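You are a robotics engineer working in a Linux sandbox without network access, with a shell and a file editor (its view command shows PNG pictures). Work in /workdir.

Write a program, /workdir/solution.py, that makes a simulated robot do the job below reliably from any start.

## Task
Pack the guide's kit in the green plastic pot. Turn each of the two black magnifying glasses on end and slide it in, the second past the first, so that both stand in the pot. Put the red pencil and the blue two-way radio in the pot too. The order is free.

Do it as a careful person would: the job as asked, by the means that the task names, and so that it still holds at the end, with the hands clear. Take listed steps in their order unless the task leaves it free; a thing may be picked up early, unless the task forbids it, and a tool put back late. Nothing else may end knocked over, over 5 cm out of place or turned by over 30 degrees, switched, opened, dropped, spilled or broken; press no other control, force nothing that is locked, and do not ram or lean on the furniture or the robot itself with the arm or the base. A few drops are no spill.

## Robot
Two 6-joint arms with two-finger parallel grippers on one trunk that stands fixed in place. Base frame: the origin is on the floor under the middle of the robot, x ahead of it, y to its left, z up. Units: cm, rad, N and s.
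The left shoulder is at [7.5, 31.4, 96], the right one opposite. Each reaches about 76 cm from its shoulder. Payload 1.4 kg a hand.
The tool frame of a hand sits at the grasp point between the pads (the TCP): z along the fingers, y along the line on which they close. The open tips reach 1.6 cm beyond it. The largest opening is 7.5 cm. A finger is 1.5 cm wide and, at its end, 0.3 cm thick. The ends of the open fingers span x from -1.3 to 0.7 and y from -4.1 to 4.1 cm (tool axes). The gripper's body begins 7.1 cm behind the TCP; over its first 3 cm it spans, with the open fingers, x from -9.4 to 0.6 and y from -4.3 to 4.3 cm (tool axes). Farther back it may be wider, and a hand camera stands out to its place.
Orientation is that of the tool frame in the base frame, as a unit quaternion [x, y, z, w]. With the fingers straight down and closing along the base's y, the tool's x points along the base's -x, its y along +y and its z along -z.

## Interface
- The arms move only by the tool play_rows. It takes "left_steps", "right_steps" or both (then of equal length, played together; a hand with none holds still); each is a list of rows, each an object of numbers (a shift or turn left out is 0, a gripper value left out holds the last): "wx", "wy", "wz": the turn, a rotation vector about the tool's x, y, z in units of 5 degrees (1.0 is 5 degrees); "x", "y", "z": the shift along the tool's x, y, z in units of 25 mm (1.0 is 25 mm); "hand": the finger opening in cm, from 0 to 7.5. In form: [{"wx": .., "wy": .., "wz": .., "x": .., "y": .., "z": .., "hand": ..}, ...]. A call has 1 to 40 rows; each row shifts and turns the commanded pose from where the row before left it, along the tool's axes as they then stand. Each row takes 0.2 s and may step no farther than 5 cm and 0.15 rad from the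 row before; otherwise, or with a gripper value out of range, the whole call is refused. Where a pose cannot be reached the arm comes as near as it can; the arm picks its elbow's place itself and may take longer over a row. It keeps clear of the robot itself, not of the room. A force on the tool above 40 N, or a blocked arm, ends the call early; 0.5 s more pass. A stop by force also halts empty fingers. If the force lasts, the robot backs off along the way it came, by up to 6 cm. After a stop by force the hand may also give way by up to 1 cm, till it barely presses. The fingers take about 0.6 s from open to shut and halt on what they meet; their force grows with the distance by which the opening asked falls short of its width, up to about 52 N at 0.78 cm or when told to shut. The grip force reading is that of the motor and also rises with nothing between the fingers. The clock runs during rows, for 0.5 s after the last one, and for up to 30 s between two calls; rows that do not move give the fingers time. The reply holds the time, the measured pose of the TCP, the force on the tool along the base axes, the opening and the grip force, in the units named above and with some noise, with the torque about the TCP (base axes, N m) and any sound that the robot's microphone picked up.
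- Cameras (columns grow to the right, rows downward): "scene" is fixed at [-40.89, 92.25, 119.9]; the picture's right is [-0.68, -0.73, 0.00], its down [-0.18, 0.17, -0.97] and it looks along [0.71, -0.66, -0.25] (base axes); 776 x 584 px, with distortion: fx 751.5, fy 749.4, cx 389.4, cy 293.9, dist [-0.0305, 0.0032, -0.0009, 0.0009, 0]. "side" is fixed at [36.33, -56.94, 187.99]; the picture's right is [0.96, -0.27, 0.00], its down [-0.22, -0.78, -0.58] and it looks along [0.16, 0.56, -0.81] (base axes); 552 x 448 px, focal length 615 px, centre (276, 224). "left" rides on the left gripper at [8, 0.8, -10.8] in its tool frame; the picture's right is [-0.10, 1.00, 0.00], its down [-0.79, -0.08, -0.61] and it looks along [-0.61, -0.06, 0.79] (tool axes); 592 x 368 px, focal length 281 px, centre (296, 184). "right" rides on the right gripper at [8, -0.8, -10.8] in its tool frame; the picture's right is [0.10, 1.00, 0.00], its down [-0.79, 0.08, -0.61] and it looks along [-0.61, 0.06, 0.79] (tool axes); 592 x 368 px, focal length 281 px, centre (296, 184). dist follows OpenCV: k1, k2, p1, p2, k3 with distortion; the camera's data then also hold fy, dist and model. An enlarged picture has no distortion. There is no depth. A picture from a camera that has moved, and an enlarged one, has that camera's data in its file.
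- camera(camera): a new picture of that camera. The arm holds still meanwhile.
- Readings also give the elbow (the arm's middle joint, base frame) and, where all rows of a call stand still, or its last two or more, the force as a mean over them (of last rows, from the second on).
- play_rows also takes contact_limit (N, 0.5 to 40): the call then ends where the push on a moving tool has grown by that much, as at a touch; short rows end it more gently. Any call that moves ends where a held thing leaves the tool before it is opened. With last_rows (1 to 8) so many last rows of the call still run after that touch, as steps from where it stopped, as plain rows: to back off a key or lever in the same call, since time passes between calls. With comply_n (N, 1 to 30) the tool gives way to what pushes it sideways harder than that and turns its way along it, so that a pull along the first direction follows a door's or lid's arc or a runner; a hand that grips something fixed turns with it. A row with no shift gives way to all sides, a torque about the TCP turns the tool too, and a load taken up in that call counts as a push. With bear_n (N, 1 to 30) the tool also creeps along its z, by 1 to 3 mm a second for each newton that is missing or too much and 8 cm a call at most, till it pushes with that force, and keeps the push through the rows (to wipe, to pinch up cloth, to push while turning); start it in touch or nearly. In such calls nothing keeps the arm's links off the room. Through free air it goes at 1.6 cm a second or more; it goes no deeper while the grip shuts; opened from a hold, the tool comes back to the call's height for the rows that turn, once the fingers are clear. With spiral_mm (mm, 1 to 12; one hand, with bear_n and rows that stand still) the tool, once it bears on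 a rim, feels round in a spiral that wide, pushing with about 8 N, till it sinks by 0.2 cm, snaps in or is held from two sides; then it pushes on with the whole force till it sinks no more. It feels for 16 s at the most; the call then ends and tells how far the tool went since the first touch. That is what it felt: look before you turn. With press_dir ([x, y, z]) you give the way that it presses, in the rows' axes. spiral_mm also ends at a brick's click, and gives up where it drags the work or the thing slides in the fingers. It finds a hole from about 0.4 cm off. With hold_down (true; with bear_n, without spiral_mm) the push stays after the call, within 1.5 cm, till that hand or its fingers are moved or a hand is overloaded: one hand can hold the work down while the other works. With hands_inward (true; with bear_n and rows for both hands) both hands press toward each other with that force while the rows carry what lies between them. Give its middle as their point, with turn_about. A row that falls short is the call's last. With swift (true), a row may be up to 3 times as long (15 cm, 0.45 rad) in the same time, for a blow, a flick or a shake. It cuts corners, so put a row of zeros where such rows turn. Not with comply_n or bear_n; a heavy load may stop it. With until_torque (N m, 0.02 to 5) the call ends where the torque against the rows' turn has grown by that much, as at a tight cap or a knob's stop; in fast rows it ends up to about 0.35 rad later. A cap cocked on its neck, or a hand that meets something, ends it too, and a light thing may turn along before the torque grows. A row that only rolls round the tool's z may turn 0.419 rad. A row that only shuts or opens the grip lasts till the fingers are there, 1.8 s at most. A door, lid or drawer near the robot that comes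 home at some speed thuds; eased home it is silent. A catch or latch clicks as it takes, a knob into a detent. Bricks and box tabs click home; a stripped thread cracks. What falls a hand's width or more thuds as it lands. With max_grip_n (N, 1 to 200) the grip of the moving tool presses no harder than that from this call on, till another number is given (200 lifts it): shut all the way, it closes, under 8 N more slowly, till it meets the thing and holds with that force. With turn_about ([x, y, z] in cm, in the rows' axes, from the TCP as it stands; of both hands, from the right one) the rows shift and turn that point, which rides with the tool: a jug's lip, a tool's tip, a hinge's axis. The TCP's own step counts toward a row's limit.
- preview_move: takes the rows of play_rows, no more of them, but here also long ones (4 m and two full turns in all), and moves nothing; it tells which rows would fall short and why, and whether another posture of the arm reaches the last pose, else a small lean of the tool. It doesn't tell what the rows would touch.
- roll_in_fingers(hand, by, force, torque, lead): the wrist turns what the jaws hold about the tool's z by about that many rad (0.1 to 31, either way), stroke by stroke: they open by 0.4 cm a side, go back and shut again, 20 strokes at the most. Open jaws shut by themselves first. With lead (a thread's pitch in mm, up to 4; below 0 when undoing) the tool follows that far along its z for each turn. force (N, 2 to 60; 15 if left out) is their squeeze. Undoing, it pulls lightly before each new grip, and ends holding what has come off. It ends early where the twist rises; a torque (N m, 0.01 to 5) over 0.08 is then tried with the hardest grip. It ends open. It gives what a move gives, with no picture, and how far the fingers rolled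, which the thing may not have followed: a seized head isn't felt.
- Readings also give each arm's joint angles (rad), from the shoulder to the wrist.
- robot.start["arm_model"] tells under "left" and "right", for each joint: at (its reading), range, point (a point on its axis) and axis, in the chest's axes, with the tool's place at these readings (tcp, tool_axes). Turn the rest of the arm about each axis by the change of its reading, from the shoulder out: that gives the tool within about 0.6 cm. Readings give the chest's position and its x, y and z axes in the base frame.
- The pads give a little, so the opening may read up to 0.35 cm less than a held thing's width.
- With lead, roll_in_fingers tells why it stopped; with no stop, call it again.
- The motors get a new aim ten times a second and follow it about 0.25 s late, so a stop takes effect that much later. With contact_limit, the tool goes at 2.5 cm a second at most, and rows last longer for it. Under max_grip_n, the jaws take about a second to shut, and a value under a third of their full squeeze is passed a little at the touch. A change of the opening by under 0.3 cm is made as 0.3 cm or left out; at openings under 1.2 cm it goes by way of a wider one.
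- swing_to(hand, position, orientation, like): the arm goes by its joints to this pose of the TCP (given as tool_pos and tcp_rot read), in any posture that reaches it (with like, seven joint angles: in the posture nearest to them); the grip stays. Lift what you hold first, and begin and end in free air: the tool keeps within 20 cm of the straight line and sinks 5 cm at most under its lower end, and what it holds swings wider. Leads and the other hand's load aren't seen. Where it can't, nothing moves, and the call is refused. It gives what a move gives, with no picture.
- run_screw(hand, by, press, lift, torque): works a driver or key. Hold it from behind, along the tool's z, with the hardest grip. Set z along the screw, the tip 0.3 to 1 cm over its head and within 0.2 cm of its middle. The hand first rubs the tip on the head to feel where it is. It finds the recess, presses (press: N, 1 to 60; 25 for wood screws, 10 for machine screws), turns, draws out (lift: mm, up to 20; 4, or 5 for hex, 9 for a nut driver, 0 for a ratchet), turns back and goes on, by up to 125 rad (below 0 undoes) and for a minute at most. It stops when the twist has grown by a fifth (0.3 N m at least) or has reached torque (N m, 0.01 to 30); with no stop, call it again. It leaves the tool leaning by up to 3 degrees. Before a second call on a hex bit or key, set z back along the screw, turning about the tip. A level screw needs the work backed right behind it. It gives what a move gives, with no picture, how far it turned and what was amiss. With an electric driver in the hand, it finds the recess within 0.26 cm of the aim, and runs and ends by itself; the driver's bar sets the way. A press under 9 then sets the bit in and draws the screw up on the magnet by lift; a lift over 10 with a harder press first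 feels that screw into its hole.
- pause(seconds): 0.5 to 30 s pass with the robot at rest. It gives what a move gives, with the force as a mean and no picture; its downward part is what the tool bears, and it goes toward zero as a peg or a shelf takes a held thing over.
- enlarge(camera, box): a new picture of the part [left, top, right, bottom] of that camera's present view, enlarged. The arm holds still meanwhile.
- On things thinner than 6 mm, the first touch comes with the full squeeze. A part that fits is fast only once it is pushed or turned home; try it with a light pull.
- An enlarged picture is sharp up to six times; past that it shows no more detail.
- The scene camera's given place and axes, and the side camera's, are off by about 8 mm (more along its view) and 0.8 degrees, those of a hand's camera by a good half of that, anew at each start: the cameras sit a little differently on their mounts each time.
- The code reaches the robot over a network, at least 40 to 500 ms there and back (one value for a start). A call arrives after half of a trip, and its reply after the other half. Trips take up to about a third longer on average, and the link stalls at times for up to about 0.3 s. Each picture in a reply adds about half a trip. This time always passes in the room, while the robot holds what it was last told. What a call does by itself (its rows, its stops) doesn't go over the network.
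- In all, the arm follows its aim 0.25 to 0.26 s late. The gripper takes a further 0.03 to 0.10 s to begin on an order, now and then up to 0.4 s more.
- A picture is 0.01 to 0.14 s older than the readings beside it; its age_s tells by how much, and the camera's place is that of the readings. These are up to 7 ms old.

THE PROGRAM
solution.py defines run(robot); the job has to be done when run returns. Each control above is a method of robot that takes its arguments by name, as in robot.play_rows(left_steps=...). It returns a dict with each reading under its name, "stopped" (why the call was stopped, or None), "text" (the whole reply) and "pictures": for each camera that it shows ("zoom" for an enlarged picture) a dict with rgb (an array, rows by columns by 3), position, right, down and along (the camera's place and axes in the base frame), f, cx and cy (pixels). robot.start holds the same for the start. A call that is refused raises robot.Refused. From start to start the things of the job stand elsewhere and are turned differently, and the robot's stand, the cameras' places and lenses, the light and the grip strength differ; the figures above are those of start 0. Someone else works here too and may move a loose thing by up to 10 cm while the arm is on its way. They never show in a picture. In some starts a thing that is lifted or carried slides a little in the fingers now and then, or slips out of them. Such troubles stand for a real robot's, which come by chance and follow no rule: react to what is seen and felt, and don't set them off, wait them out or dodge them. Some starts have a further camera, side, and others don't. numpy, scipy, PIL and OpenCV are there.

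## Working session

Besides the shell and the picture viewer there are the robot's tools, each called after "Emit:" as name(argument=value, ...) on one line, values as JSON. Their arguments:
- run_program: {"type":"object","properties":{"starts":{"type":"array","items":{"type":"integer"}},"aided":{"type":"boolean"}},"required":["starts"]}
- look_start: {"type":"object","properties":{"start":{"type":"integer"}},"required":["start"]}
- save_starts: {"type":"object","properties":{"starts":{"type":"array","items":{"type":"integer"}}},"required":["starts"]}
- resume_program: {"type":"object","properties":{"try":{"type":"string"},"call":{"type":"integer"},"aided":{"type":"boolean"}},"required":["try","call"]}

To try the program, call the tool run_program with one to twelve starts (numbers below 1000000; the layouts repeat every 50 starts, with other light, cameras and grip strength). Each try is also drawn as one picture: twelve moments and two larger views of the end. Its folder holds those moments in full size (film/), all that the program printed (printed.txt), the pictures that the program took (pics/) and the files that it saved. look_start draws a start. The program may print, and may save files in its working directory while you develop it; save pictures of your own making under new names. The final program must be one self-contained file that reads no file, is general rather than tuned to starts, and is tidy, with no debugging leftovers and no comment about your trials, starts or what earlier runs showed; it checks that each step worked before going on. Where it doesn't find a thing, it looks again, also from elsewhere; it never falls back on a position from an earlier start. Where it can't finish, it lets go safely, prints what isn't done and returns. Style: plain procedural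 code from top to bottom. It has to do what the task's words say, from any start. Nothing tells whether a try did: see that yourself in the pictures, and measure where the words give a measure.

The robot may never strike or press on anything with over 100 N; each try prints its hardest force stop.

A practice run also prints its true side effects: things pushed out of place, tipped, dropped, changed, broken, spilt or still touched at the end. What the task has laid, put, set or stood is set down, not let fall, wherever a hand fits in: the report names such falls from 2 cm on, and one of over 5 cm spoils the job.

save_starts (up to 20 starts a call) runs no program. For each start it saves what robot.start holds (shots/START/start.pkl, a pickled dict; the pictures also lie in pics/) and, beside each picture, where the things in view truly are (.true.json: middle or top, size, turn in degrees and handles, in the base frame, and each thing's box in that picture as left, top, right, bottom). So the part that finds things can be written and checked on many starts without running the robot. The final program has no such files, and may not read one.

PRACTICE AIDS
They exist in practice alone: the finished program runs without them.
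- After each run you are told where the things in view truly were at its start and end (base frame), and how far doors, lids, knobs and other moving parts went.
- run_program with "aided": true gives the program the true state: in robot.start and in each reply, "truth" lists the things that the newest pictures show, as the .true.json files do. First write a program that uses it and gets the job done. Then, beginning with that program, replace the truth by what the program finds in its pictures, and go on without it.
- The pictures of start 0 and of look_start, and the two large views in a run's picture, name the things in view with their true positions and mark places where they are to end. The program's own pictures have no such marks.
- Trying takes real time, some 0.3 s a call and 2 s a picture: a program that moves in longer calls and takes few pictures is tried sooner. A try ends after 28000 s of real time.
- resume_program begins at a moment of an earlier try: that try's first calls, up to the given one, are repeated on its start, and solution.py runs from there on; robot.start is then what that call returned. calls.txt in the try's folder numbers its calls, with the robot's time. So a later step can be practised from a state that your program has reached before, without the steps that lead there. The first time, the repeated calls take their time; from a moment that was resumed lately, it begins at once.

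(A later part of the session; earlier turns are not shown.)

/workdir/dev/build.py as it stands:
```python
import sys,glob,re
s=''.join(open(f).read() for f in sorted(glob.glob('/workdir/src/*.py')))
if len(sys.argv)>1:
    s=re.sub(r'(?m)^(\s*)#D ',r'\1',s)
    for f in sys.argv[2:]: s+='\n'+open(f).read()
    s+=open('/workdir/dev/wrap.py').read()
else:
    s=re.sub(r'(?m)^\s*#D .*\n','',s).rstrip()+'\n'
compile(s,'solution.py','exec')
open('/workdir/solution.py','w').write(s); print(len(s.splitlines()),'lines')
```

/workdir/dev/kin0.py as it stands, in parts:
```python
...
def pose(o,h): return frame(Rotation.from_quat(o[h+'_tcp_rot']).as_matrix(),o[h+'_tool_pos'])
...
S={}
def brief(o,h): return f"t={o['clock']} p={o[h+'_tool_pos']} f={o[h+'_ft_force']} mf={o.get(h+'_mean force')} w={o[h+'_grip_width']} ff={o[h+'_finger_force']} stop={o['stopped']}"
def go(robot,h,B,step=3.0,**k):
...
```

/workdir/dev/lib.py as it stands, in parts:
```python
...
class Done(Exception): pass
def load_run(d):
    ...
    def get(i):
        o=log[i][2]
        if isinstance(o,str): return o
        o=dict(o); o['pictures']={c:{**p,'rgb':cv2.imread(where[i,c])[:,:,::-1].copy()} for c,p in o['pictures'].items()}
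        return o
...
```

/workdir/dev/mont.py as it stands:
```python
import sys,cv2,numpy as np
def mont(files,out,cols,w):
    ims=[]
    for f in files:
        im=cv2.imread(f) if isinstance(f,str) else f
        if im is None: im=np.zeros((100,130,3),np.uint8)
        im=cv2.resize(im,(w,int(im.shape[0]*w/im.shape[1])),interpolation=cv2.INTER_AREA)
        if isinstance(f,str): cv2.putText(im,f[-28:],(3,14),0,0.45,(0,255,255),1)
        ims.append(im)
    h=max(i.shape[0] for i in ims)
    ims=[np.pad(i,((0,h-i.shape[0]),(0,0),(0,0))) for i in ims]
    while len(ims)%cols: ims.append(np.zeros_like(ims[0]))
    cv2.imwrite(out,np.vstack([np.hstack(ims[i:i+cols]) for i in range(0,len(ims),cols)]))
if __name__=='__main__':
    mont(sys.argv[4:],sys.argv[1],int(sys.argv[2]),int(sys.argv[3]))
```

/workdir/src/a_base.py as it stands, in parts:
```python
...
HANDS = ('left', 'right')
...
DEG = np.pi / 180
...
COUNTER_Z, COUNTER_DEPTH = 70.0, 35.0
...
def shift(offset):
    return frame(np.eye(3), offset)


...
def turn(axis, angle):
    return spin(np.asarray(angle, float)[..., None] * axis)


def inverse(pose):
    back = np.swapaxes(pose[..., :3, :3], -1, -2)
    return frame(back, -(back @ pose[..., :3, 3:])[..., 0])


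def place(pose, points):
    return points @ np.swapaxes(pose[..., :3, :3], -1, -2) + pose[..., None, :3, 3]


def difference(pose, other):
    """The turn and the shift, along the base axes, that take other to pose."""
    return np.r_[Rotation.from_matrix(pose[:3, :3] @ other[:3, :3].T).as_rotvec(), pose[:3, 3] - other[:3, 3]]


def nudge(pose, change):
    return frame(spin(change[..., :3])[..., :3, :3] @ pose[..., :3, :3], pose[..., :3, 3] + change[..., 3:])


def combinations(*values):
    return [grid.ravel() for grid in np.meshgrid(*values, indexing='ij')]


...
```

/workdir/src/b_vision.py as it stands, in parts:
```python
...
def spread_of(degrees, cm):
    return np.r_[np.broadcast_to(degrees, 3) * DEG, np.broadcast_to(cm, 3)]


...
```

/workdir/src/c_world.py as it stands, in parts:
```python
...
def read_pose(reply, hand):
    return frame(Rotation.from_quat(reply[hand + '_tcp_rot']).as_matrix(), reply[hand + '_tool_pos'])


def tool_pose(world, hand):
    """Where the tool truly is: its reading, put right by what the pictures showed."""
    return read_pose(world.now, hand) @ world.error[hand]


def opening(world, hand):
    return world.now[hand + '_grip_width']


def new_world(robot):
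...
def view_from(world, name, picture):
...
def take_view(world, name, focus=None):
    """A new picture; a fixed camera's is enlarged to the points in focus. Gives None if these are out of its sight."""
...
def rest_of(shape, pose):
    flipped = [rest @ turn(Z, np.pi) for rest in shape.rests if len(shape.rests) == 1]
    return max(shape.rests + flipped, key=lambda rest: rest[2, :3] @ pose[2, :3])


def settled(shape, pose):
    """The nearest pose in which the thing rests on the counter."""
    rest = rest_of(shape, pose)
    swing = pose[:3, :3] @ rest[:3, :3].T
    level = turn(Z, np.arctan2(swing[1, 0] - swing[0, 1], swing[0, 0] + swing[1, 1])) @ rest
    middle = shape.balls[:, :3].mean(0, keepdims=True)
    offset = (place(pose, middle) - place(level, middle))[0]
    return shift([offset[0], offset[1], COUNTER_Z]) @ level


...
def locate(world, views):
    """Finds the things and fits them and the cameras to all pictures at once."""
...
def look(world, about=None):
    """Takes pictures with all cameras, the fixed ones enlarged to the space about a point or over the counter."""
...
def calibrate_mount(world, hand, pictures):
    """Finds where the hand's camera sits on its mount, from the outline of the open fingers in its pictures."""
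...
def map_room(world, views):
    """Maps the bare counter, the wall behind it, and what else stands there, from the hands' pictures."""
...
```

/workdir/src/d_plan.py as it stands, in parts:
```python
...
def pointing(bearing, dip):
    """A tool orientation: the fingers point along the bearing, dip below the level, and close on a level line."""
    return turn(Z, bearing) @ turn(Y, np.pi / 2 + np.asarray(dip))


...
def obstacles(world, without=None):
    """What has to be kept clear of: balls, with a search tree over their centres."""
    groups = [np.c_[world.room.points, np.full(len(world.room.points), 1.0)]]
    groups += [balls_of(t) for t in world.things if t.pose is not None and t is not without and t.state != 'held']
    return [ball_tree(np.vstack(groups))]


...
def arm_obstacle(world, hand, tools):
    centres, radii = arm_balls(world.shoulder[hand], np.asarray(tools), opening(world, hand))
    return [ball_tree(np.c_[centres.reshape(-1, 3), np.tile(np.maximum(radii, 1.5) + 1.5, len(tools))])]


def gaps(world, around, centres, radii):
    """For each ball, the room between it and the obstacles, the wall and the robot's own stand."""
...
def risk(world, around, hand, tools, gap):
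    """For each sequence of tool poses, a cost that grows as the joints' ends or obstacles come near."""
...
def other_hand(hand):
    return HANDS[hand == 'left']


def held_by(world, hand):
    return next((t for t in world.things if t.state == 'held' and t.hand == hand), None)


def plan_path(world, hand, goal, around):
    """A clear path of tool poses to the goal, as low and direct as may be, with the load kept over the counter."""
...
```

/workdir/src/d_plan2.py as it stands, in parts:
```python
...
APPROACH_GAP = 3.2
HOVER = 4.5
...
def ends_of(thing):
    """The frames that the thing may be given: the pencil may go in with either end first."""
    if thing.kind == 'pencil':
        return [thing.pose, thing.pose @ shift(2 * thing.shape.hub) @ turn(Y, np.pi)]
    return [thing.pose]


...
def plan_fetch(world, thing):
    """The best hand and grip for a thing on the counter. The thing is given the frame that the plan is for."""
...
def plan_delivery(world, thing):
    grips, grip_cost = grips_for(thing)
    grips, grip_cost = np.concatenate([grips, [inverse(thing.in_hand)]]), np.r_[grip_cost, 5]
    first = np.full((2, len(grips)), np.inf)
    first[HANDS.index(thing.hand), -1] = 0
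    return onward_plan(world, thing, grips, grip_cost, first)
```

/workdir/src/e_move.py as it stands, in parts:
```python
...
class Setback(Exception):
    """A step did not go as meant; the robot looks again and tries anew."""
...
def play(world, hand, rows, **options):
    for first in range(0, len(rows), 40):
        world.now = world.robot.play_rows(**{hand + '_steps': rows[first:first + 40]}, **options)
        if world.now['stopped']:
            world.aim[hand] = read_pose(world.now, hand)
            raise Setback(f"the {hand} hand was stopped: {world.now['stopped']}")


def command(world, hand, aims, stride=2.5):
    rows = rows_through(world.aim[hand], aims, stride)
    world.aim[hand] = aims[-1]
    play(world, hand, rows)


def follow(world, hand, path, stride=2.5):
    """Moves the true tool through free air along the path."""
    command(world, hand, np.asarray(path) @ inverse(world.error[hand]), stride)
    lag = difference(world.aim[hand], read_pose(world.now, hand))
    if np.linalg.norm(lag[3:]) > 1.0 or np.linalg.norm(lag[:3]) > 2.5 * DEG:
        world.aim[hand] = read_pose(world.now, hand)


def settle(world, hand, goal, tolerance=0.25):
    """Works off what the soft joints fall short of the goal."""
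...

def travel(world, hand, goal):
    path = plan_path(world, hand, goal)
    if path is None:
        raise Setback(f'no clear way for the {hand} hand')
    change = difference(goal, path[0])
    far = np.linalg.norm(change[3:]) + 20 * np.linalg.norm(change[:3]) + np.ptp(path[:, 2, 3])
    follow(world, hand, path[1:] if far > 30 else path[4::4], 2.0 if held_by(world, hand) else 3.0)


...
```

```bash
cd /workdir; python3 - <<'E'
s=open('src/e_move.py').read()
old=s[s.index('def travel('):]
new='''def surroundings(world, hand):
    other = other_hand(hand)
    return obstacles(world) + arm_obstacle(world, other, [tool_pose(world, other)])


def travel(world, hand, goal):
    path = plan_path(world, hand, goal, surroundings(world, hand))
    if path is None:
        raise Setback(f'no clear way for the {hand} hand')
    change = difference(goal, path[0])
    far = np.linalg.norm(change[3:]) + 20 * np.linalg.norm(change[:3]) + np.ptp(path[:, 2, 3])
    follow(world, hand, path[2::2] if far > 30 else path[4::4], 2.5 if held_by(world, hand) else 3.0)


def step(world, hand, goal, stride=1.5):
    """A short straight move that keeps the allowance already made for the soft joints."""
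    command(world, hand, [nudge(world.aim[hand], difference(goal, tool_pose(world, hand)))], stride)


def rise(world, hand, height):
    follow(world, hand, [shift(height * Z) @ tool_pose(world, hand)], 1.5)


def touch_down(world, hand, depth):
    """Lets the tool sink by about depth at the most, till it bears lightly on something."""
    down = -read_pose(world.now, hand)[2, :3]
    play(world, hand, [{'z': 0.0}] * int(depth / 0.32 + 3), bear_n=3, press_dir=down.tolist())
    world.aim[hand] = read_pose(world.now, hand)


def set_grip(world, hand, gap):
    if abs(opening(world, hand) - gap) > 0.3:
        play(world, hand, [{'hand': float(gap)}])
'''
s=s.replace(old,new)
open('src/e_move.py','w').write(s)
E
cat > src/f_act.py <<'E'


# ---------------------------------------------------------------- looking about

def overlook(hand, y=38):
    """A tool pose out of the way, from which the hand's camera sees the counter."""
    return shift([27, y if hand == 'left' else -y, 107]) @ pointing(0, 75 * DEG)


def survey(world):
    """Looks at the counter from several places, to fit the cameras and to map the room."""
    shots = [(world.now, hand, world.robot.start['pictures'][hand]) for hand in HANDS]
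    for hand, y in [('left', 38), ('right', 38), ('left', 6), ('left', 38), ('right', 6), ('right', 38)]:
        raised = tool_pose(world, hand)
        raised[2, 3] = max(raised[2, 3], 102)
        follow(world, hand, [raised, overlook(hand, y)], 3.0)
        if len(shots) < 4 or y < 38:
            shots.append((world.now, hand, world.robot.camera(camera=hand)['pictures'][hand]))
    for hand in HANDS:
        calibrate_mount(world, hand, [picture for _, name, picture in shots if name == hand])
    views = [take_view(world, name) for name in world.fixed]
    for world.now, name, picture in shots + [(world.now, None, None)]:
        if name:
            views.append(view_from(world, name, picture))
    locate(world, views)
    map_room(world, [view for view in views if view.name in HANDS])
    for view in views:
        if view.name in world.fixed and sum(s.view is view for t in world.things for s in t.sightings) > 2:
            world.fixed[view.name].pose, world.fixed[view.name].spread = view.body.pose, spread_of(0.15, 0.2)
    world.error = {hand: np.eye(4) for hand in HANDS}


def park(world, hand):
    if np.linalg.norm(difference(tool_pose(world, hand), overlook(hand))[3:]) > 3:
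        travel(world, hand, overlook(hand))
    set_grip(world, hand, 7.5)


def watch(world, hand, target, busy):
    """Takes a free hand to where its camera sees the target well, clear of the other arm at the tool poses busy."""
    bearing, distance, rising, swing = combinations(np.arange(-100, 101, 10) * DEG, [32, 38, 45],
                                                    np.array([25, 35, 45, 55]) * DEG, np.array([-15, 0, 15]) * DEG)
    eyes = target - distance[:, None] * pointing(bearing, rising)[:, :3, 2]
    tools = shift(eyes) @ pointing(bearing + swing, rising + 27 * DEG) @ shift(-world.mount[hand][:3, 3])
    arm = arm_obstacle(world, other_hand(hand), busy)
    cost = risk(world, obstacles(world) + arm, hand, tools[:, None], 7.5) * 3
    lines = eyes[:, None] + (target - eyes)[:, None] * np.linspace(0.1, 0.6, 8)[:, None]
    cost += np.maximum(5 - gaps(world, obstacles(world) + arm, lines, 0.0).min(1), 0) * 0.3
    apart = np.abs(np.sin(bearing - np.arctan2(busy[-1][1, 2], busy[-1][0, 2])))
    cost += 1.5 * (1 - apart) + 0.03 * distance + 1.5 * np.abs(rising - 38 * DEG) + np.abs(swing)
    for goal in tools[np.argsort(cost)[:min(np.isfinite(cost).sum(), 8)]]:
        if plan_path(world, hand, goal, surroundings(world, hand)) is not None:
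            return travel(world, hand, goal)


# ---------------------------------------------------------------- taking and putting

def check_hold(world, thing):
    if not 0.9 * thing.shape.rod < opening(world, thing.hand) < 2 * thing.shape.rod + 0.5:
        raise Setback(f'the {thing.name} is not in the fingers')


def fetch(world, thing, plan):
    """Takes a thing from the counter and lifts it a little."""
    hand, seen = plan.hand, thing.pose
    park(world, other_hand(hand))
    set_grip(world, hand, APPROACH_GAP)
    travel(world, hand, shift(HOVER * Z) @ settled(thing.shape, seen) @ plan.grip)
    for _ in range(3):
        look(world)
        if thing.pose is None or not thing.sightings:
            raise Setback(f'the {thing.name} is not where it was')
        if thing.kind == 'pencil':
            thing.pose = max(ends_of(thing), key=lambda pose: pose[:3, 2] @ seen[:3, 2])
        goal = settled(thing.shape, thing.pose, thing.rest) @ plan.grip
        if np.linalg.norm(difference(goal, seen @ plan.grip) * [8, 8, 8, 1, 1, 1]) > 3:
            raise Setback(f'the {thing.name} has been moved')
        off = difference(shift(HOVER * Z) @ goal, tool_pose(world, hand))
        #D print('  hover off', off[:3] / DEG, off[3:])
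        settle(world, hand, shift(HOVER * Z) @ goal)
        if np.linalg.norm(off * [15, 15, 15, 1, 1, 1]) < 1.2:
            break
    standing = thing.rest[2, 2] > 0.7
    step(world, hand, shift((0 if standing else 1.2) * Z) @ goal)
    settle(world, hand, shift((0 if standing else 1.2) * Z) @ goal)
    if not standing:
        touch_down(world, hand, 2.0)
        set_grip(world, hand, 2 * thing.shape.rod + 0.8)
        touch_down(world, hand, 0.5)
    #D off = difference(goal, tool_pose(world, hand)); print('  grasp off', off[:3] / DEG, off[3:])
    set_grip(world, hand, 0)
    thing.state, thing.hand, thing.in_hand = 'held', hand, inverse(plan.grip)
    #D print('  width', opening(world, hand), world.now[hand + '_finger_force'])
    check_hold(world, thing)
    rise(world, hand, 3.5)
    check_hold(world, thing)
    look(world)


def let_go(world, thing, state):
    hand = thing.hand
    thing.pose = tool_pose(world, hand) @ thing.in_hand
    thing.state, thing.hand = state, None
    play(world, hand, [{'hand': 2 * thing.shape.rod + gap} for gap in (0.4, 1.2)])


def put_down(world, thing, spot):
    hand = thing.hand
    goal = spot @ inverse(thing.in_hand)
    travel(world, hand, shift(HOVER * Z) @ goal)
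    check_hold(world, thing)
    look(world)
    goal = spot @ inverse(thing.in_hand)
    step(world, hand, shift(1.2 * Z) @ goal)
    settle(world, hand, shift(1.2 * Z) @ goal)
    touch_down(world, hand, 2.5)
    let_go(world, thing, 'counter')
    set_grip(world, hand, APPROACH_GAP)
    thing.pose = settled(thing.shape, thing.pose)
    rise(world, hand, HOVER + 1)
    look(world)


def line_up(world, thing, stage):
    """Brings the held thing to a pose given from the pot's foot, going by the pictures."""
    hand, pot = thing.hand, world.pot.pose[:3, 3]
    for _ in range(4):
        look(world, pot)
        check_hold(world, thing)
        if not world.pot.sightings or np.linalg.norm(world.pot.pose[:3, 3] - pot) > 2.5:
            raise Setback('the pot is not where it was')
        goal = shift(world.pot.pose[:3, 3]) @ stage
        off = difference(goal, thing.pose)
        #D print('  line up', off[:3] / DEG, off[3:])
        if np.linalg.norm(off * [10, 10, 4, 1, 1, 0.3]) < 0.45:
            return
        settle(world, hand, goal @ inverse(thing.in_hand), 0.2)


def insert(world, thing, plan):
    hand = thing.hand
    above, within, down, leaning = plan.berth

    def tool_at(stage):
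        return shift(world.pot.pose[:3, 3]) @ stage @ inverse(thing.in_hand)

    path = plan_path(world, hand, tool_at(above), obstacles(world))
    if path is None:
        raise Setback(f'no clear way to the pot with the {thing.name}')
    watch(world, other_hand(hand), world.pot.pose[:3, 3] + 14 * Z, [*path[::4], tool_at(down)])
    travel(world, hand, tool_at(above))
    line_up(world, thing, above)
    step(world, hand, tool_at(within))
    line_up(world, thing, within)
    step(world, hand, tool_at(shift(1.2 * Z) @ down))
    #D off = difference(tool_at(shift(1.2 * Z) @ down), tool_pose(world, hand)); print('  low off', off[:3] / DEG, off[3:])
    touch_down(world, hand, 2.0)
    #D off = difference(tool_at(down), tool_pose(world, hand)); print('  down off', off[:3] / DEG, off[3:])
    if thing.kind == 'glass':
        step(world, hand, shift(difference(tool_pose(world, hand), tool_at(down))[3:] * [0, 0, 1]) @ tool_at(leaning), 1.0)
    #D look(world, world.pot.pose[:3, 3])
    let_go(world, thing, 'packed')
    if world.lane is None:
        world.lane = plan.lane
    tool = tool_pose(world, hand)
    follow(world, hand, [shift(1.0 * Z) @ tool @ shift(-3 * Z), shift(6 * Z) @ tool @ shift(-8 * Z)], 1.5)
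    look(world, world.pot.pose[:3, 3])


def pack(world, thing):
    for _ in range(8):
        if thing.state == 'counter':
            plan = plan_fetch(world, thing)
            #D dev_plan(thing, plan)
            if not np.isfinite(plan.cost):
                raise Setback(f'the {thing.name} cannot be reached')
            fetch(world, thing, plan)
        plan = plan_delivery(world, thing)
        #D dev_plan(thing, plan)
        if not np.isfinite(plan.cost):
            raise Setback(f'no way on with the {thing.name}')
        if plan.berth is None:
            put_down(world, thing, plan.spot)
        else:
            return insert(world, thing, plan)


def run(robot):
    world = new_world(robot)
    survey(world)
    _, first, second, pencil, radio = world.things
    for thing in sorted([first, second], key=lambda t: plan_fetch(world, t).cost) + [radio, pencil]:
        pack(world, thing)
    for hand in HANDS:
        park(world, hand)
E
python3 - <<'E'
s=open('/workdir/src/c_world.py').read()
s=s.replace('''def settled(shape, pose):
    """The nearest pose in which the thing rests on the counter."""
    rest = rest_of(shape, pose)
    swing = pose[:3, :3] @ rest[:3, :3].T
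    level = turn(Z, np.arctan2(swing[1, 0] - swing[0, 1], swing[0, 0] + swing[1, 1])) @ rest
''','''def settled(shape, pose, rest=None):
    """The nearest pose in which the thing rests on the counter."""
    rest = rest_of(shape, pose) if rest is None else rest
    axis = 0 if rest[2, 2] > 0.7 else 2
    level = turn(Z, np.arctan2(*pose[1::-1, axis]) - np.arctan2(*rest[1::-1, axis])) @ rest
''')
open('/workdir/src/c_world.py','w').write(s)
E
cat > dev/wrap.py <<'E'


# ---- dev wrapper
import pickle as _pk, time as _tm, traceback as _tb
_run = run
_KIND={'coloured pencil':'pencil','magnifying glass':'glass','plastic plant pot':'pot','two-way radio':'radio'}
_CENTRE={'pencil':[0,0,6.275],'glass':[0,0,9.15],'pot':[0,0,6],'radio':[0,0,9.25]}
def dev_plan(thing, p):
    if not np.isfinite(p.cost): print(f'[{len(DBG.log)}] PLAN', thing.name, thing.state, 'NONE'); return
    print(f'[{len(DBG.log)}] PLAN', thing.name, thing.state, p.hand, 'transfer %s' % p.spot[:2, 3].round() if p.berth is None else 'insert lane %.0f' % (p.lane / DEG), 'cost %.1f dip %.0f s %.1f' % (p.cost, np.degrees(np.arcsin(-p.grip[2, 2])), p.grip[2, 3]))
def dev_look(world, views):
    tr = []
    for n, k, o in DBG.log[-len(views):]:
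        if not isinstance(o, str) and o.get('truth'):
            t = o['truth']; tr += t.get('things', []) if isinstance(t, dict) else t
    out = f'[{len(DBG.log)}] look'; e0 = np.zeros(3)
    for t in world.things:
        if t.pose is None: out += f' {t.kind}:NONE'; continue
        if not t.sightings and t.state == 'counter': continue
        out += f" {t.kind[:3]}/{t.state[0]}:" + ''.join(s.view.name[:2] + str(min(int(s.quality * 10), 9)) for s in t.sightings)
        c = place(t.pose, np.array([_CENTRE[t.kind]]))[0]
        es = [c - np.array(x['centre']) for x in tr if _KIND.get(x.get('name')) == t.kind]
        if es:
            e = min(es, key=np.linalg.norm)
            if t.kind == 'pot': e0 = e
            else: e = e - e0
            if t.state != 'counter' or np.abs(e).max() > 0.8: out += '(%.1f %.1f %.1f)' % tuple(e)
    out += ' err ' + ' '.join(str((difference(tool_pose(world, h), read_pose(world.now, h))[:3] / DEG).round().astype(int)) for h in HANDS)
    print(out)
    DBG.looks.append((len(DBG.log), [(v.name, v.body.pose @ v.mount, v.focal, v.centre) for v in views], [(t.kind, t.state, t.pose) for t in world.things]))
class _Rec:
    def __init__(s, r): s.r = r; s.Refused = r.Refused; s.start = r.start; s.log = [('start', {}, s._strip(r.start))]; s.looks = []
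    def _strip(s, o): return {**o, 'pictures': {c: {k: v for k, v in p.items() if k != 'rgb'} for c, p in o['pictures'].items()}}
    def __getattr__(s, n):
        def f(**k):
            try: o = getattr(s.r, n)(**k)
            except s.Refused as e:
                s.log.append((n, k, str(e))); raise
            s.log.append((n, k, s._strip(o))); return o
        return f
def run(robot):
    global DBG
    np.set_printoptions(precision=1, suppress=True, linewidth=170)
    r = DBG = _Rec(robot); t = _tm.time(); c = _tm.process_time()
    try: _run(r)
    finally:
        if not hasattr(robot, 'upto'):
            _pk.dump(r.log, open('calls.pkl', 'wb')); _pk.dump(r.looks, open('looks.pkl', 'wb'))
        print('real', round(_tm.time() - t), 'cpu', round(_tm.process_time() - c))
E
python3 dev/build.py dbg
```

```text
1369 lines
```

Emit:
run_program(starts=[25], aided=true)

```text
start 25: the program crashed; ended at 38 s after 18 calls; force stops 0; side effects: none; picture: runs/008_start25/film.png
truly, at the start (base frame, cm): magnifying glass middle [46.3, 25.8, 70.6], turned -82.0 degrees; plastic plant pot middle [58.6, 3.2, 76.0], turned 52.0 degrees; magnifying glass middle [39.4, 0.0, 70.6], turned -70.0 degrees; coloured pencil middle [48.2, -25.7, 70.4], turned 177.0 degrees; two-way radio middle [64.9, -24.8, 79.2], turned 84.0 degrees
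truly, at the end (base frame, cm): magnifying glass middle [46.3, 25.8, 70.6], turned -82.0 degrees; plastic plant pot middle [58.6, 3.2, 76.0], turned 52.0 degrees; magnifying glass middle [43.9, 4.6, 70.6], turned -72.0 degrees; coloured pencil middle [48.2, -25.7, 70.4], turned 177.0 degrees; two-way radio middle [64.9, -24.8, 79.2], turned 84.0 degrees; award certificate stand middle [61.0, 44.2, 92.0], turned -88.0 degrees; computer mouse middle [45.2, 44.3, 71.9], turned -60.0 degrees; binocular cupboard door middle [36.9, -16.4, 35.5], turned to 0.0 degrees (shut 0.0, open 100.0)
truly, parts that move: binocular cupboard door turns from 0 (shut) to 100 (open) degrees: 0 at the start, 0 to 0 on the way, 0 at the end
[13] look pot/c:sc9si9le9le9ri9le9ri8 gla/c:sc8si9le9ri9le9ri9le9ri9 gla/c:sc8si9le9ri9le9le9ri9 pen/c:sc9si9le9ri8le9ri9le9ri9 rad/c:sc9si8ri9le9ri9le9ri9 err [ 1 -2 -1] [1 0 2]
[13] PLAN first glass counter right insert lane 32 cost 0.9 dip -0 s 15.0
[19] look pot/c:sc9si9le9 gla/c:sc6si9le9 gla/c:sc8si9le9 pen/c:sc9 rad/c:sc9si8le9 err [ 1 -1 -1] [0 0 0]
real 91 cpu 10
Traceback (most recent call last):
  File "solution.py", line 1365, in run
    try: _run(r)
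         ~~~~^^^
  File "solution.py", line 1318, in run
    pack(world, thing)
    ~~~~^^^^^^^^^^^^^^
  File "solution.py", line 1302, in pack
    fetch(world, thing, plan)
    ~~~~~^^^^^^^^^^^^^^^^^^^^
  File "solution.py", line 1202, in fetch
    raise Setback(f'the {thing.name} has been moved')
<run_path>.Setback: the first glass has been moved
```

```bash
cd /workdir; python3 - <<'E'
s=open('src/f_act.py').read()
old=s[s.index('def pack(world, thing):'):s.index('def run(robot):')]
new='''def recover(world):
    """Backs off after a setback and finds out how things lie."""
    for hand in HANDS:
        thing = held_by(world, hand)
        if thing is not None and not holds(world, thing):
            thing.pose, thing.state, thing.hand = None, 'counter', None
            set_grip(world, hand, APPROACH_GAP)
        if tool_pose(world, hand)[2, 3] < COUNTER_Z + 5:
            rise(world, hand, HOVER)
    look(world)


def advance(world, thing):
    """One step toward the pot: takes the thing up, or puts it down again or in."""
    plan = plan_fetch(world, thing) if thing.state == 'counter' else plan_delivery(world, thing)
    #D dev_plan(thing, plan)
    if not np.isfinite(plan.cost):
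        raise Setback(f'the {thing.name} cannot be reached')
    if thing.state == 'counter':
        fetch(world, thing, plan)
    elif plan.berth is None:
        put_down(world, thing, plan.spot)
    else:
        insert(world, thing, plan)


def pack(world, thing):
    setbacks = 0
    while thing.state != 'packed' and setbacks < 3:
        try:
            advance(world, thing)
        except Setback as setback:
            print('Setback:', setback)
            setbacks += 1
            recover(world)


'''
s=s.replace(old,new)
s=s.replace('''def check_hold(world, thing):
    if not 0.9 * thing.shape.rod < opening(world, thing.hand) < 2 * thing.shape.rod + 0.5:
''','''def holds(world, thing):
    return 0.7 * thing.shape.rod < opening(world, thing.hand) < 2 * thing.shape.rod + 0.5


def check_hold(world, thing):
    if not holds(world, thing):
''')
open('src/f_act.py','w').write(s)
E
python3 dev/build.py dbg
```

```text
1392 lines
```

Emit:
run_program(starts=[25], aided=true)

```text
start 25: the program ran to its end; ended at 437 s after 305 calls; force stops 0; side effects: none; picture: runs/009_start25/film.png
truly, at the start (base frame, cm): magnifying glass middle [46.3, 25.8, 70.6], turned -82.0 degrees; plastic plant pot middle [58.6, 3.2, 76.0], turned 52.0 degrees; magnifying glass middle [39.4, 0.0, 70.6], turned -70.0 degrees; coloured pencil middle [48.2, -25.7, 70.4], turned 177.0 degrees; two-way radio middle [64.9, -24.8, 79.2], turned 84.0 degrees
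truly, at the end (base frame, cm): magnifying glass middle [56.8, 7.4, 79.2], turned 121.0 degrees; plastic plant pot middle [57.7, 4.8, 76.0], turned 74.0 degrees; magnifying glass middle [59.2, 7.1, 79.5], turned 61.0 degrees; coloured pencil middle [53.6, 3.7, 76.9], turned -56.0 degrees; two-way radio middle [57.0, 3.1, 79.6], turned 145.0 degrees; computer mouse middle [45.2, 44.3, 71.9], turned -60.0 degrees; award certificate stand middle [61.0, 44.2, 92.0], turned -88.0 degrees
truly, parts that move: binocular cupboard door turns from 0 (shut) to 100 (open) degrees: 0 at the start, 0 to 0 on the way, 0 at the end; magnifier cupboard door turns from 0 (shut) to 100 (open) degrees: 0 at the start, 0 to 0 on the way, 0 at the end
4 s 12.0
[230] look pot/c:sc7si8le8 gla/p:sc9si7le5(-0.1 0.1 0.0) gla/p:sc8si5(-0.0 -0.2 -0.0) pen/c:si9le9ri9 rad/p:sc7si7le7(-0.2 -0.1 0.6) err [ 2  0 -1] [ 1 -4  2]
  hover off [-2.7  2.7  0.1] [-1.1 -2.4  0.8]
[237] look pot/c:sc7si8le8 gla/p:sc9si7(-0.1 -0.0 0.0) gla/p:sc7si5(0.1 -0.1 -0.1) pen/c:si9le9ri9 rad/p:sc8si6le6(-0.1 -0.0 0.6) err [2 1 0] [ 0 -3  2]
  hover off [0.5 0.1 0.1] [-0.   0.1  0.3]
  grasp off [-0.6  1.1  0.4] [-0.4 -0.   0. ]
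  width 0.82 56.1
[251] look pot/c:sc8si8le9 gla/p:sc9si7(-0.1 -0.0 0.0) gla/p:sc8si6(0.2 0.3 -0.2) pen/h:si9le9ri9(-0.1 1.1 0.5) rad/p:sc8si5le7(0.1 0.1 0.6) err [3 1 0] [ 0 -3  1]
[251] PLAN pencil held right insert lane 32 cost 0.8 dip 24 s 12.6
[257] look pot/c:sc8si8le9 gla/p:sc8si8le6(-0.0 -0.2 0.1) gla/p:sc8si9le6(0.1 0.1 -0.1) pen/h:sc9si9le9ri9(0.0 0.1 -0.6) rad/p:sc8si6le6(-0.0 -0.2 0.5) err [ 2 -1  0] [-3 -1  3]
  line up [ 2.1 -0.   4.6] [-0.6 -0.2 -0.1]
[263] look pot/c:sc8si8le9 gla/p:sc8si8le6(0.0 -0.3 0.1) gla/p:sc7si8le8(0.1 0.1 -0.1) pen/h:sc9si9le9ri9(-0.1 0.1 -0.6) rad/p:sc7si7le8(-0.1 -0.1 0.5) err [ 2 -1  1] [-2 -2  3]
  line up [-0.7  0.  -0.6] [ 0.2 -0.2 -0. ]
[268] look pot/c:sc8si8le8 gla/p:si7(0.2 -0.4 0.2) gla/p:sc8si8le6(0.0 0.2 -0.2) pen/h:sc9si6le5ri8(-0.1 0.4 0.8) rad/p:sc5si8le6(-0.1 -0.2 0.4) err [ 2 -1 -2] [-1 -4  3]
  line up [  0.4   1.6 -22.5] [-0.2 -0.5 -3.2]
[276] look pot/c:sc8si8le9ri7 gla/p:sc9si8(-0.0 0.0 0.0) gla/p:sc7si8le6(0.1 -0.1 -0.0) pen/h:sc7si9le6ri9(-0.0 0.0 0.9) rad/p:sc6si9le7ri8(-0.0 -0.0 0.4) err [ 2 -1  1] [-2  0  3]
  line up [-2.7  0.3 11.2] [-0.3  0.5 -0. ]
[284] look pot/c:sc8si8le9ri7 gla/p:si6ri5(-0.0 0.1 0.2) gla/p:sc7si7(0.1 0.0 -0.1) pen/h:sc9si9le9ri9(-0.0 0.1 1.9) rad/p:sc7si7le7ri8(-0.0 -0.0 0.4) err [ 2 -1  1] [-2 -1  2]
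  line up [  2.4  -0.3 -12.5] [ 0.4  0.1 -0.5]
[291] look pot/c:sc8si8le9ri6 gla/p:sc8si8le5ri7(-0.0 0.1 0.0) gla/p:sc7si9le8(0.1 -0.0 -0.1) pen/h:sc7si9le9ri9(-0.0 0.1 0.7) rad/p:sc6si8le8ri8(-0.1 -0.0 0.4) err [ 2 -1  1] [-2  0  1]
  line up [-1.4 -0.6  0.1] [-0.2  0.1  1. ]
  low off [-0.8  0.   0.6] [-0.2 -0.2 -0.3]
  down off [-1.7  1.7  0.7] [-0.7 -0.5 -0.1]
[297] look pot/c:sc8si9le9ri9 gla/p:sc9si8le5(-0.0 -0.1 -0.0) gla/p:sc8si8le4(0.1 -0.1 -0.1) pen/h:(-0.8 -0.6 5.8) rad/p:sc6le6ri7(0.1 -0.0 0.3) err [ 2 -1  1] [-2 -3  3]
[303] look pot/c:sc8si9le8ri5 gla/p:si8ri9(-0.0 0.1 -0.0) gla/p:sc6si6ri9(0.1 0.0 -0.0) pen/p:si9le9(-0.2 0.1 2.1) rad/p:sc6si8le8ri8(-0.1 -0.0 0.5) err [ 2 -1  0] [-1  0  2]
real 1277 cpu 104
```

```bash
cd /workdir; head -95 runs/009_start25/printed.txt | cut -c1-200; ls runs/009_start25/film
```

```text
[13] look pot/c:sc9si9le9le8ri9le9ri9 gla/c:sc8si9le9ri9le9ri9le9ri9 gla/c:sc8si9le9ri9le9le9ri9 pen/c:sc9si9le9ri9le9ri9le9ri9 rad/c:sc9si8ri9le9ri9le9ri9 err [ 1 -2 -1] [0 0 2]
[13] PLAN first glass counter right insert lane 32 cost 0.9 dip -0 s 15.0
[19] look pot/c:sc9si9le9 gla/c:sc7si9le9ri9 gla/c:sc8si9le9 pen/c:sc9si8 rad/c:sc9si8le9 err [ 1 -1 -1] [0 0 2]
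  hover off [ 0.1  0.2 -2. ] [ 0.   0.1 -0.3]
  grasp off [ 0.2 -0.8  0.3] [0.3 0.1 0.1]
  width 1.33 55.7
[31] look pot/c:sc9si9le9 gla/h:sc7si9le9(-0.1 0.1 -0.1) gla/c:sc9si9le9 pen/c:sc9 rad/c:sc8si8le9 err [ 2 -1 -1] [0 0 2]
[31] PLAN first glass held right insert lane 32 cost 0.5 dip -0 s 15.0
[37] look pot/c:sc9si9le9 gla/h:sc9si8le9ri9(0.2 0.2 0.0) gla/c:sc8 pen/c:si9le9 rad/c:sc9le9 err [ 1 -1 -1] [-3  0  0]
  line up [-1.2  4.9  1. ] [-1.2 -0.1 -0.9]
[44] look pot/c:sc9si9le9 gla/h:sc9si9le9ri9(0.2 -0.1 0.1) gla/c:sc7 pen/c:si9le9 rad/c:sc9le9 err [ 2 -1  0] [-3 -1  0]
  line up [-0.2  0.2  0.6] [0.1 0.  0.1]
[49] look pot/c:sc9si8le9 gla/h:sc9si7le8ri9(0.2 -0.1 0.2) gla/c:sc7 rad/c:sc9le9 err [ 2 -1  0] [-2  0  1]
  line up [-1.   0.5 -0.9] [-0.3 -0.3 -1.3]
[55] look pot/c:sc9si9le9 gla/h:sc9si7le8ri9(0.1 -0.0 0.1) gla/c:sc8 rad/c:sc9le9 err [ 2 -1  0] [-3  0  1]
  line up [ 0.3 -0.3 -0.2] [-0.1  0.3  0.1]
  low off [ 0.4 -0.4  0. ] [ 0.1 -0.   0.3]
  down off [-1.2  2.3  0. ] [-0.4 -0.3 -0.7]
[62] look pot/c:sc9si9le9ri9 gla/h:sc9si8le8(-0.0 0.2 0.1) pen/c:si9le9 rad/c:sc9 err [ 1  0 -1] [-2 -3 -3]
[68] look pot/c:sc9si8le9 gla/p:sc7si8le6(0.0 0.1 -0.0) gla/c:sc8 pen/c:si9le9 rad/c:sc9le9 err [ 1 -2  0] [-2 -3 -3]
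[68] PLAN second glass counter left insert lane 32 cost 1.5 dip -0 s 15.0
[76] look pot/c:sc8si9ri8 gla/p:sc9ri6(0.1 0.3 0.0) gla/c:sc8si9le9ri8 pen/c:sc9si9ri9 rad/c:sc9si9ri9 err [ 1 -2 -1] [ 0 -2  2]
  hover off [0.5 0.8 0.3] [-0.3 -0.1 -0.7]
  grasp off [0.  0.8 0.1] [-0.3  0.2 -0.1]
  width 1.34 56.3
[88] look pot/c:sc9si8ri8 gla/p:sc9si9ri7(0.0 0.1 0.0) gla/h:sc8si9(0.1 0.2 -0.2) pen/c:sc9ri9 rad/c:sc9si9ri9 err [ 1 -2 -1] [-1 -1  2]
[88] PLAN second glass held left insert lane 32 cost 0.7 dip -1 s 15.0
[94] look pot/c:sc9si8ri8 gla/p:sc9si9ri8(0.0 0.1 0.1) gla/h:sc9si7ri8(0.1 0.1 0.1) pen/c:si9ri9 rad/c:sc9si6ri9 err [0 1 2] [-1 -1  2]
  line up [-2.1  0.8  1.5] [ 0.3 -0.2 -0.7]
[101] look pot/c:sc9si8ri9 gla/p:sc9si9ri9(0.0 -0.0 0.1) gla/h:sc9si7ri8(0.2 0.1 0.1) pen/c:si9ri9 rad/c:sc9si5ri9 err [0 1 2] [-1 -1  2]
  line up [0.1 0.1 0.5] [0.1 0.4 0.2]
[106] look pot/c:sc8si8ri9 gla/p:sc9si9(0.1 0.0 0.1) gla/h:sc8si7ri8(0.1 0.1 0.2) pen/c:si9ri9 rad/c:sc9si7ri9 err [0 1 2] [-1 -1  1]
  line up [-0.1  0.7 -0.6] [-0.5  0.2 -1.1]
[111] look pot/c:sc8si8ri9 gla/p:sc9si9(0.0 0.1 0.1) gla/h:sc8si6ri7(0.1 0.1 0.1) pen/c:si9ri9 rad/c:sc9si7ri9 err [0 1 2] [-1 -1  1]
  line up [-0.6 -0.2 -0.4] [ 0.  -0.2 -0.1]
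  low off [-1.1 -1.1  0.2] [ 0.2 -0.1  0.5]
  down off [0.6 0.8 0.1] [-0.3  0.1 -0.1]
[118] look pot/c:sc9si9le8ri9 gla/p:(-0.1 0.2 0.0) gla/h:(-2.7 -0.9 7.7) pen/c:si9ri9 rad/c:sc9si9ri9 err [ 1 -1  5] [-1 -1  1]
[124] look pot/c:sc9si8ri9 gla/p:sc8(-0.2 -0.7 0.2) gla/p:sc9si9(0.1 -0.1 0.0) pen/c:si9ri9 rad/c:sc9si9ri9 err [ 2 -1  5] [-1 -1  1]
[124] PLAN radio counter right insert lane 32 cost 0.9 dip 30 s 15.3
[132] look pot/c:sc9si9le9ri7 gla/p:sc9si6le7ri5(-0.0 0.2 -0.0) gla/p:sc9si8ri8(0.1 -0.0 -0.0) pen/c:sc9si9le9ri9 rad/c:sc8si8le9ri9 err [ 2 -1 -1] [-1  0  1]
  hover off [-23.  -42.4 -50.6] [ 38.5  10.8 -19.4]
[140] look pot/c:sc9si8le9 gla/p:sc9si7le6(-0.0 0.2 0.0) gla/p:sc9si7(0.0 0.1 0.0) pen/c:sc9si9le9 rad/c:sc8si8le9ri9 err [ 1 -1 -1] [ 0  3 -1]
  hover off [-1.2 -1.2  0.8] [ 32.2   3.9 -12.8]
[148] look pot/c:sc8si9le9 gla/p:sc9si7le6(-0.0 0.2 0.1) gla/p:sc9si7(0.1 0.2 0.0) pen/c:sc9si9le9 rad/c:sc8si8le9ri9 err [ 1 -1 -1] [ 0  4 -2]
  hover off [-0.1 -1.   1.1] [25.3 -0.1 -6.8]
  grasp off [ 0.2 -0.4 -0.1] [-0.  -0.   0.2]
  width 0.0 38.9
Setback: the radio is not in the fingers
[161] look pot/c:sc8si8le9 gla/p:si7le7(-0.3 0.6 0.4) gla/p:si8(-1.4 0.1 -0.5) pen/c:sc9si9le9 rad/c:sc6si8le8ri6 err [ 2 -1  0] [-1 -2  5]
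[161] PLAN radio counter right insert lane 32 cost 1.0 dip 30 s 15.3
[166] look pot/c:sc9si9le9 gla/p:sc9si7le6(-0.1 0.3 0.2) gla/p:sc9si7(-0.0 0.4 1.0) pen/c:sc9si9le9 rad/c:sc8ri7 err [ 1  0 -1] [ 0 -1  4]
Setback: the radio has been moved
[170] look pot/c:sc9si9le9 gla/p:sc9si7le6(-0.1 0.1 0.1) gla/p:sc9si8(0.0 -0.1 0.7) pen/c:sc9si9le9 rad/c:sc8si8le9 err [ 2  0 -1] [ 0 -1  4]
[170] PLAN radio counter right insert lane 32 cost 0.9 dip 30 s 15.3
[175] look pot/c:sc9si9le9 gla/p:sc8si7(0.1 0.1 1.1) gla/p:si9(0.3 -0.5 0.7) pen/c:sc9si9le9 rad/c:sc8si8le9ri9 err [ 1  0 -1] [0 3 4]
  hover off [ 0.6 -3.5  0.2] [ 1.3  2.2 -0.9]
[182] look pot/c:sc9si8le9 gla/p:sc6si6le5(0.0 0.2 1.4) gla/p:si9(0.5 -1.0 0.4) pen/c:sc9si9le9 rad/c:sc7si8le9ri9 err [ 1  0 -1] [0 3 3]
  hover off [-1.1 -0.8  0.7] [0.2 0.1 0.2]
  grasp off [0.  0.3 0.1] [-0.   0.  -0.1]
  width 1.04 56.0
[192] look pot/c:sc9si8le9 gla/p:si6le7(0.1 0.4 2.0) gla/p:si8(0.3 -0.3 1.2) pen/c:sc9si9le9 rad/h:sc7si8le9ri9(0.1 0.1 -0.0) err [ 2  0 -1] [-2  1  3]
[192] PLAN radio held right insert lane 32 cost 0.5 dip 27 s 15.1
[198] look pot/c:sc9si7le8 gla/p:sc6si4le7(-0.0 0.8 1.8) gla/p:sc9si9le9(-0.1 -0.1 0.1) pen/c:le9 rad/h:sc8si9le9ri9(-0.0 0.1 0.1) err [ 2 -1 -1] [-2 -1  0]
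  line up [1.2 1.7 3. ] [ 0.1  0.3 -1.1]
[206] look pot/c:sc9si7le8 gla/p:si4le7(0.0 0.8 1.9) gla/p:sc9si9le5(-0.0 0.0 0.0) pen/c:le9 rad/h:sc7si8le7ri9(0.0 -0.0 0.1) err [ 2 -1  0] [-1  0  0]
  line up [-0.8  0.  -0.7] [-0.2 -0.   0.1]
[211] look pot/c:sc8si7le8 gla/p:si5le6(0.1 0.2 0.5) gla/p:sc9si8le9(-0.0 -0.1 -0.0) pen/c:si9le9 rad/h:sc7si5le6ri9(0.1 0.3 0.1) err [ 2  0 -1] [-2  0  2]
  line up [ 0.4 -0.6 -2.9] [-0.3  0.1 -0.5]
  low off [ 0.6 -0.2 -0.2] [-0.3 -0.2  0.2]
  down off [0.2 0.9 0.4] [-0.7 -0.3 -0.1]
[217] look pot/c:sc9si8le9 gla/p:sc9si8(-0.0 -0.1 0.1) gla/p:(0.1 -0.4 0.0) rad/h:sc7si6le8ri8(-0.2 -0.1 0.3) err [ 2 -1  0] [3 0 2]
[223] look pot/c:sc8si8le9 gla/p:sc9si4le5(0.0 -0.3 0.1) gla/p:sc5si7le4(0.1 0.2 -0.0) pen/c:le9 rad/p:sc6si7le8ri5(-0.0 -0.1 0.5) err [ 2 -1  0] [-2 -1  3]
[223] PLAN pencil counter right insert lane 32 cost 1.3 dip 24 s 12.0
[230] look pot/c:sc7si8le8 gla/p:sc9si7le5(-0.1 0.1 0.0) gla/p:sc8si5(-0.0 -0.2 -0.0) pen/c:si9le9ri9 rad/p:sc7si7le7(-0.2 -0.1 0.6) err [ 2  0 -1] [ 1 -4  2]
  hover off [-2.7  2.7  0.1] [-1.1 -2.4  0.8]
[237] look pot/c:sc7si8le8 gla/p:sc9si7(-0.1 -0.0 0.0) gla/p:sc7si5(0.1 -0.1 -0.1) pen/c:si9le9ri9 rad/p:sc8si6le6(-0.1 -0.0 0.6) err [2 1 0] [ 0 -3  2]
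  hover off [0.5 0.1 0.1] [-0.   0.1  0.3]
  grasp off [-0.6  1.1  0.4] [-0.4 -0.   0. ]
  width 0.82 56.1
[251] look pot/c:sc8si8le9 gla/p:sc9si7(-0.1 -0.0 0.0) gla/p:sc8si6(0.2 0.3 -0.2) pen/h:si9le9ri9(-0.1 1.1 0.5) rad/p:sc8si5le7(0.1 0.1 0.6) err [3 1 0] [ 0 -3  1]
[251] PLAN pencil held right insert lane 32 cost 0.8 dip 24 s 12.6
[257] look pot/c:sc8si8le9 gla/p:sc8si8le6(-0.0 -0.2 0.1) gla/p:sc8si9le6(0.1 0.1 -0.1) pen/h:sc9si9le9ri9(0.0 0.1 -0.6) rad/p:sc8si6le6(-0.0 -0.2 0.5) err [ 2 -1  0] [-3 -1  3]
  line up [ 2.1 -0.   4.6] [-0.6 -0.2 -0.1]
[263] look pot/c:sc8si8le9 gla/p:sc8si8le6(0.0 -0.3 0.1) gla/p:sc7si8le8(0.1 0.1 -0.1) pen/h:sc9si9le9ri9(-0.1 0.1 -0.6) rad/p:sc7si7le8(-0.1 -0.1 0.5) err [ 2 -1  1] [-2 -2  3]
  line up [-0.7  0.  -0.6] [ 0.2 -0.2 -0. ]
[268] look pot/c:sc8si8le8 gla/p:si7(0.2 -0.4 0.2) gla/p:sc8si8le6(0.0 0.2 -0.2) pen/h:sc9si6le5ri8(-0.1 0.4 0.8) rad/p:sc5si8le6(-0.1 -0.2 0.4) err [ 2 -1 -2] [-1 -4  3]
  line up [  0.4   1.6 -22.5] [-0.2 -0.5 -3.2]
[276] look pot/c:sc8si8le9ri7 gla/p:sc9si8(-0.0 0.0 0.0) gla/p:sc7si8le6(0.1 -0.1 -0.0) pen/h:sc7si9le6ri9(-0.0 0.0 0.9) rad/p:sc6si9le7ri8(-0.0 -0.0 0.4) err [ 2 -1  1] [-2  0  3]
  line up [-2.7  0.3 11.2] [-0.3  0.5 -0. ]
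[284] look pot/c:sc8si8le9ri7 gla/p:si6ri5(-0.0 0.1 0.2) gla/p:sc7si7(0.1 0.0 -0.1) pen/h:sc9si9le9ri9(-0.0 0.1 1.9) rad/p:sc7si7le7ri8(-0.0 -0.0 0.4) err [ 2 -1  1] [-2 -1  2]
  line up [  2.4  -0.3 -12.5] [ 0.4  0.1 -0.5]
[291] look pot/c:sc8si8le9ri6 gla/p:sc8si8le5ri7(-0.0 0.1 0.0) gla/p:sc7si9le8(0.1 -0.0 -0.1) pen/h:sc7si9le9ri9(-0.0 0.1 0.7) rad/p:sc6si8le8ri8(-0.1 -0.0 0.4) err [ 2 -1  1] [-2  0  1]
  line up [-1.4 -0.6  0.1] [-0.2  0.1  1. ]
  low off [-0.8  0.   0.6] [-0.2 -0.2 -0.3]
00_0s.png
01_21s.png
02_41s.png
03_67s.png
04_92s.png
05_123s.png
06_151s.png
07_194s.png
08_241s.png
09_301s.png
10_361s.png
11_437s.png
```

View /workdir/runs/009_start25/film.png

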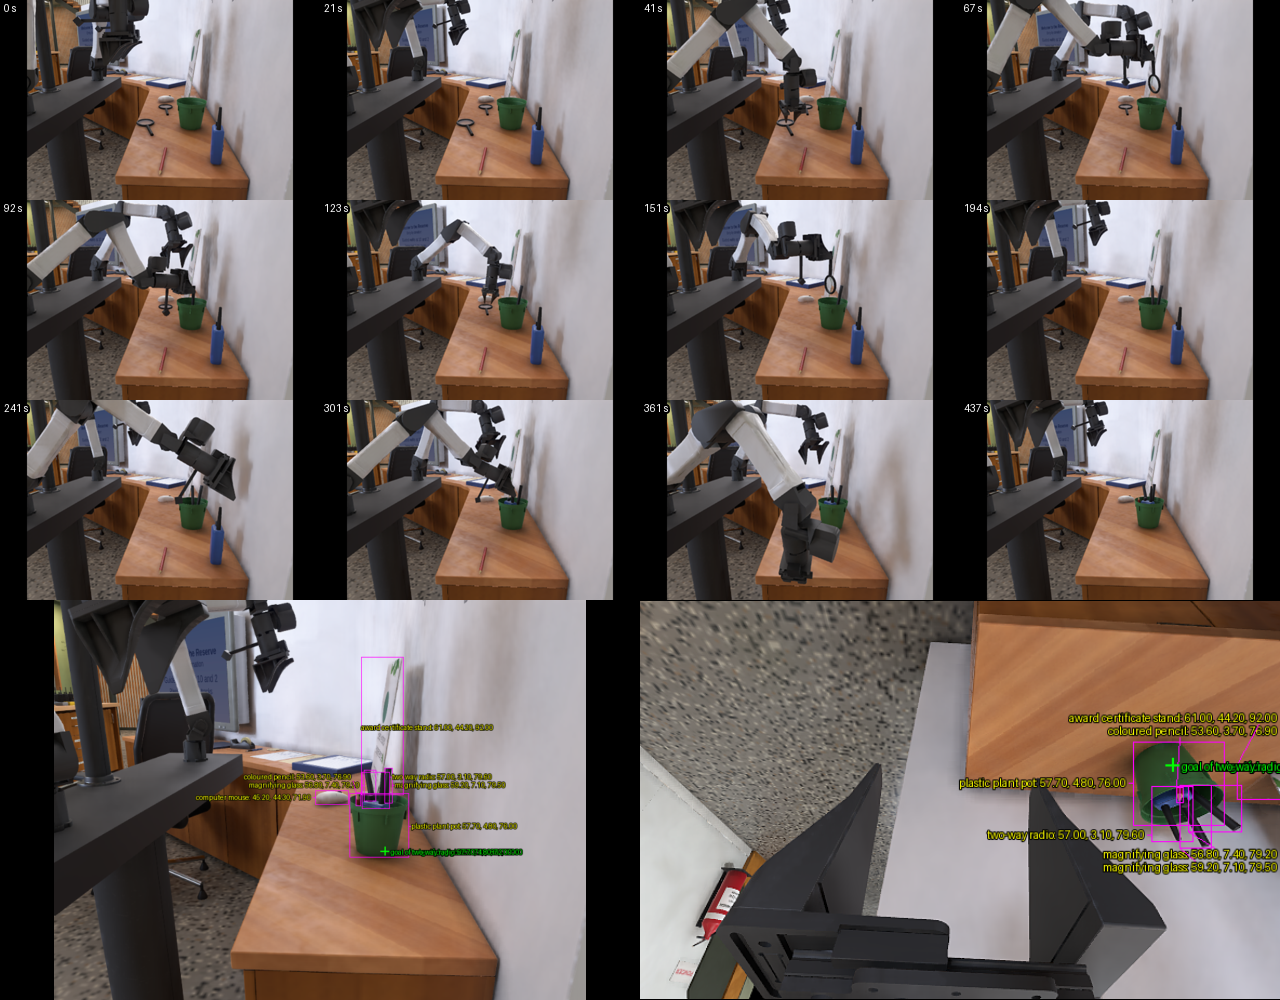

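```bash
cd /workdir; cat > dev/calls.py <<'E'
exec(open('/workdir/dev/lib.py').read())
log,get=load_run(sys.argv[1]); a,b=int(sys.argv[2]),int(sys.argv[3]); full=len(sys.argv)>4
for i in range(a,min(b+1,len(log))):
    n,k,o=log[i][:3]
    if isinstance(o,str): print(i,n,'REFUSED',o); continue
    if n!='play_rows': continue
    h='left' if 'left_steps' in k else 'right'; r=k[h+'_steps']
    extra=[l for l in o['text'].split('\n') if not l.startswith(('clock','left','right','chest'))]
    print(i,h[0],len(r),{x:k[x] for x in k if 'steps' not in x and x!='press_dir'},'t%.1f'%o['clock'],np.array(o[h+'_tool_pos']),'F',np.array(o[h+'_ft_force']),'w',o[h+'_grip_width'],np.delete(o[h+'_joint angles'],2) if full else '',o['stopped'] or '',*extra)
E
python3 dev/calls.py runs/009_start25 124 156 f; python3 dev/calls.py runs/009_start25 55 64 f
```

```text
Traceback (most recent call last):
  File "/workdir/dev/calls.py", line 2, in <module>
    log,get=load_run(sys.argv[1]); a,b=int(sys.argv[2]),int(sys.argv[3]); full=len(sys.argv)>4
            ~~~~~~~~^^^^^^^^^^^^^
  File "<string>", line 23, in load_run
FileNotFoundError: [Errno 2] No such file or directory: 'runs/009_start25/calls.pkl'
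Traceback (most recent call last):
  File "/workdir/dev/calls.py", line 2, in <module>
    log,get=load_run(sys.argv[1]); a,b=int(sys.argv[2]),int(sys.argv[3]); full=len(sys.argv)>4
            ~~~~~~~~^^^^^^^^^^^^^
  File "<string>", line 23, in load_run
FileNotFoundError: [Errno 2] No such file or directory: 'runs/009_start25/calls.pkl'
```

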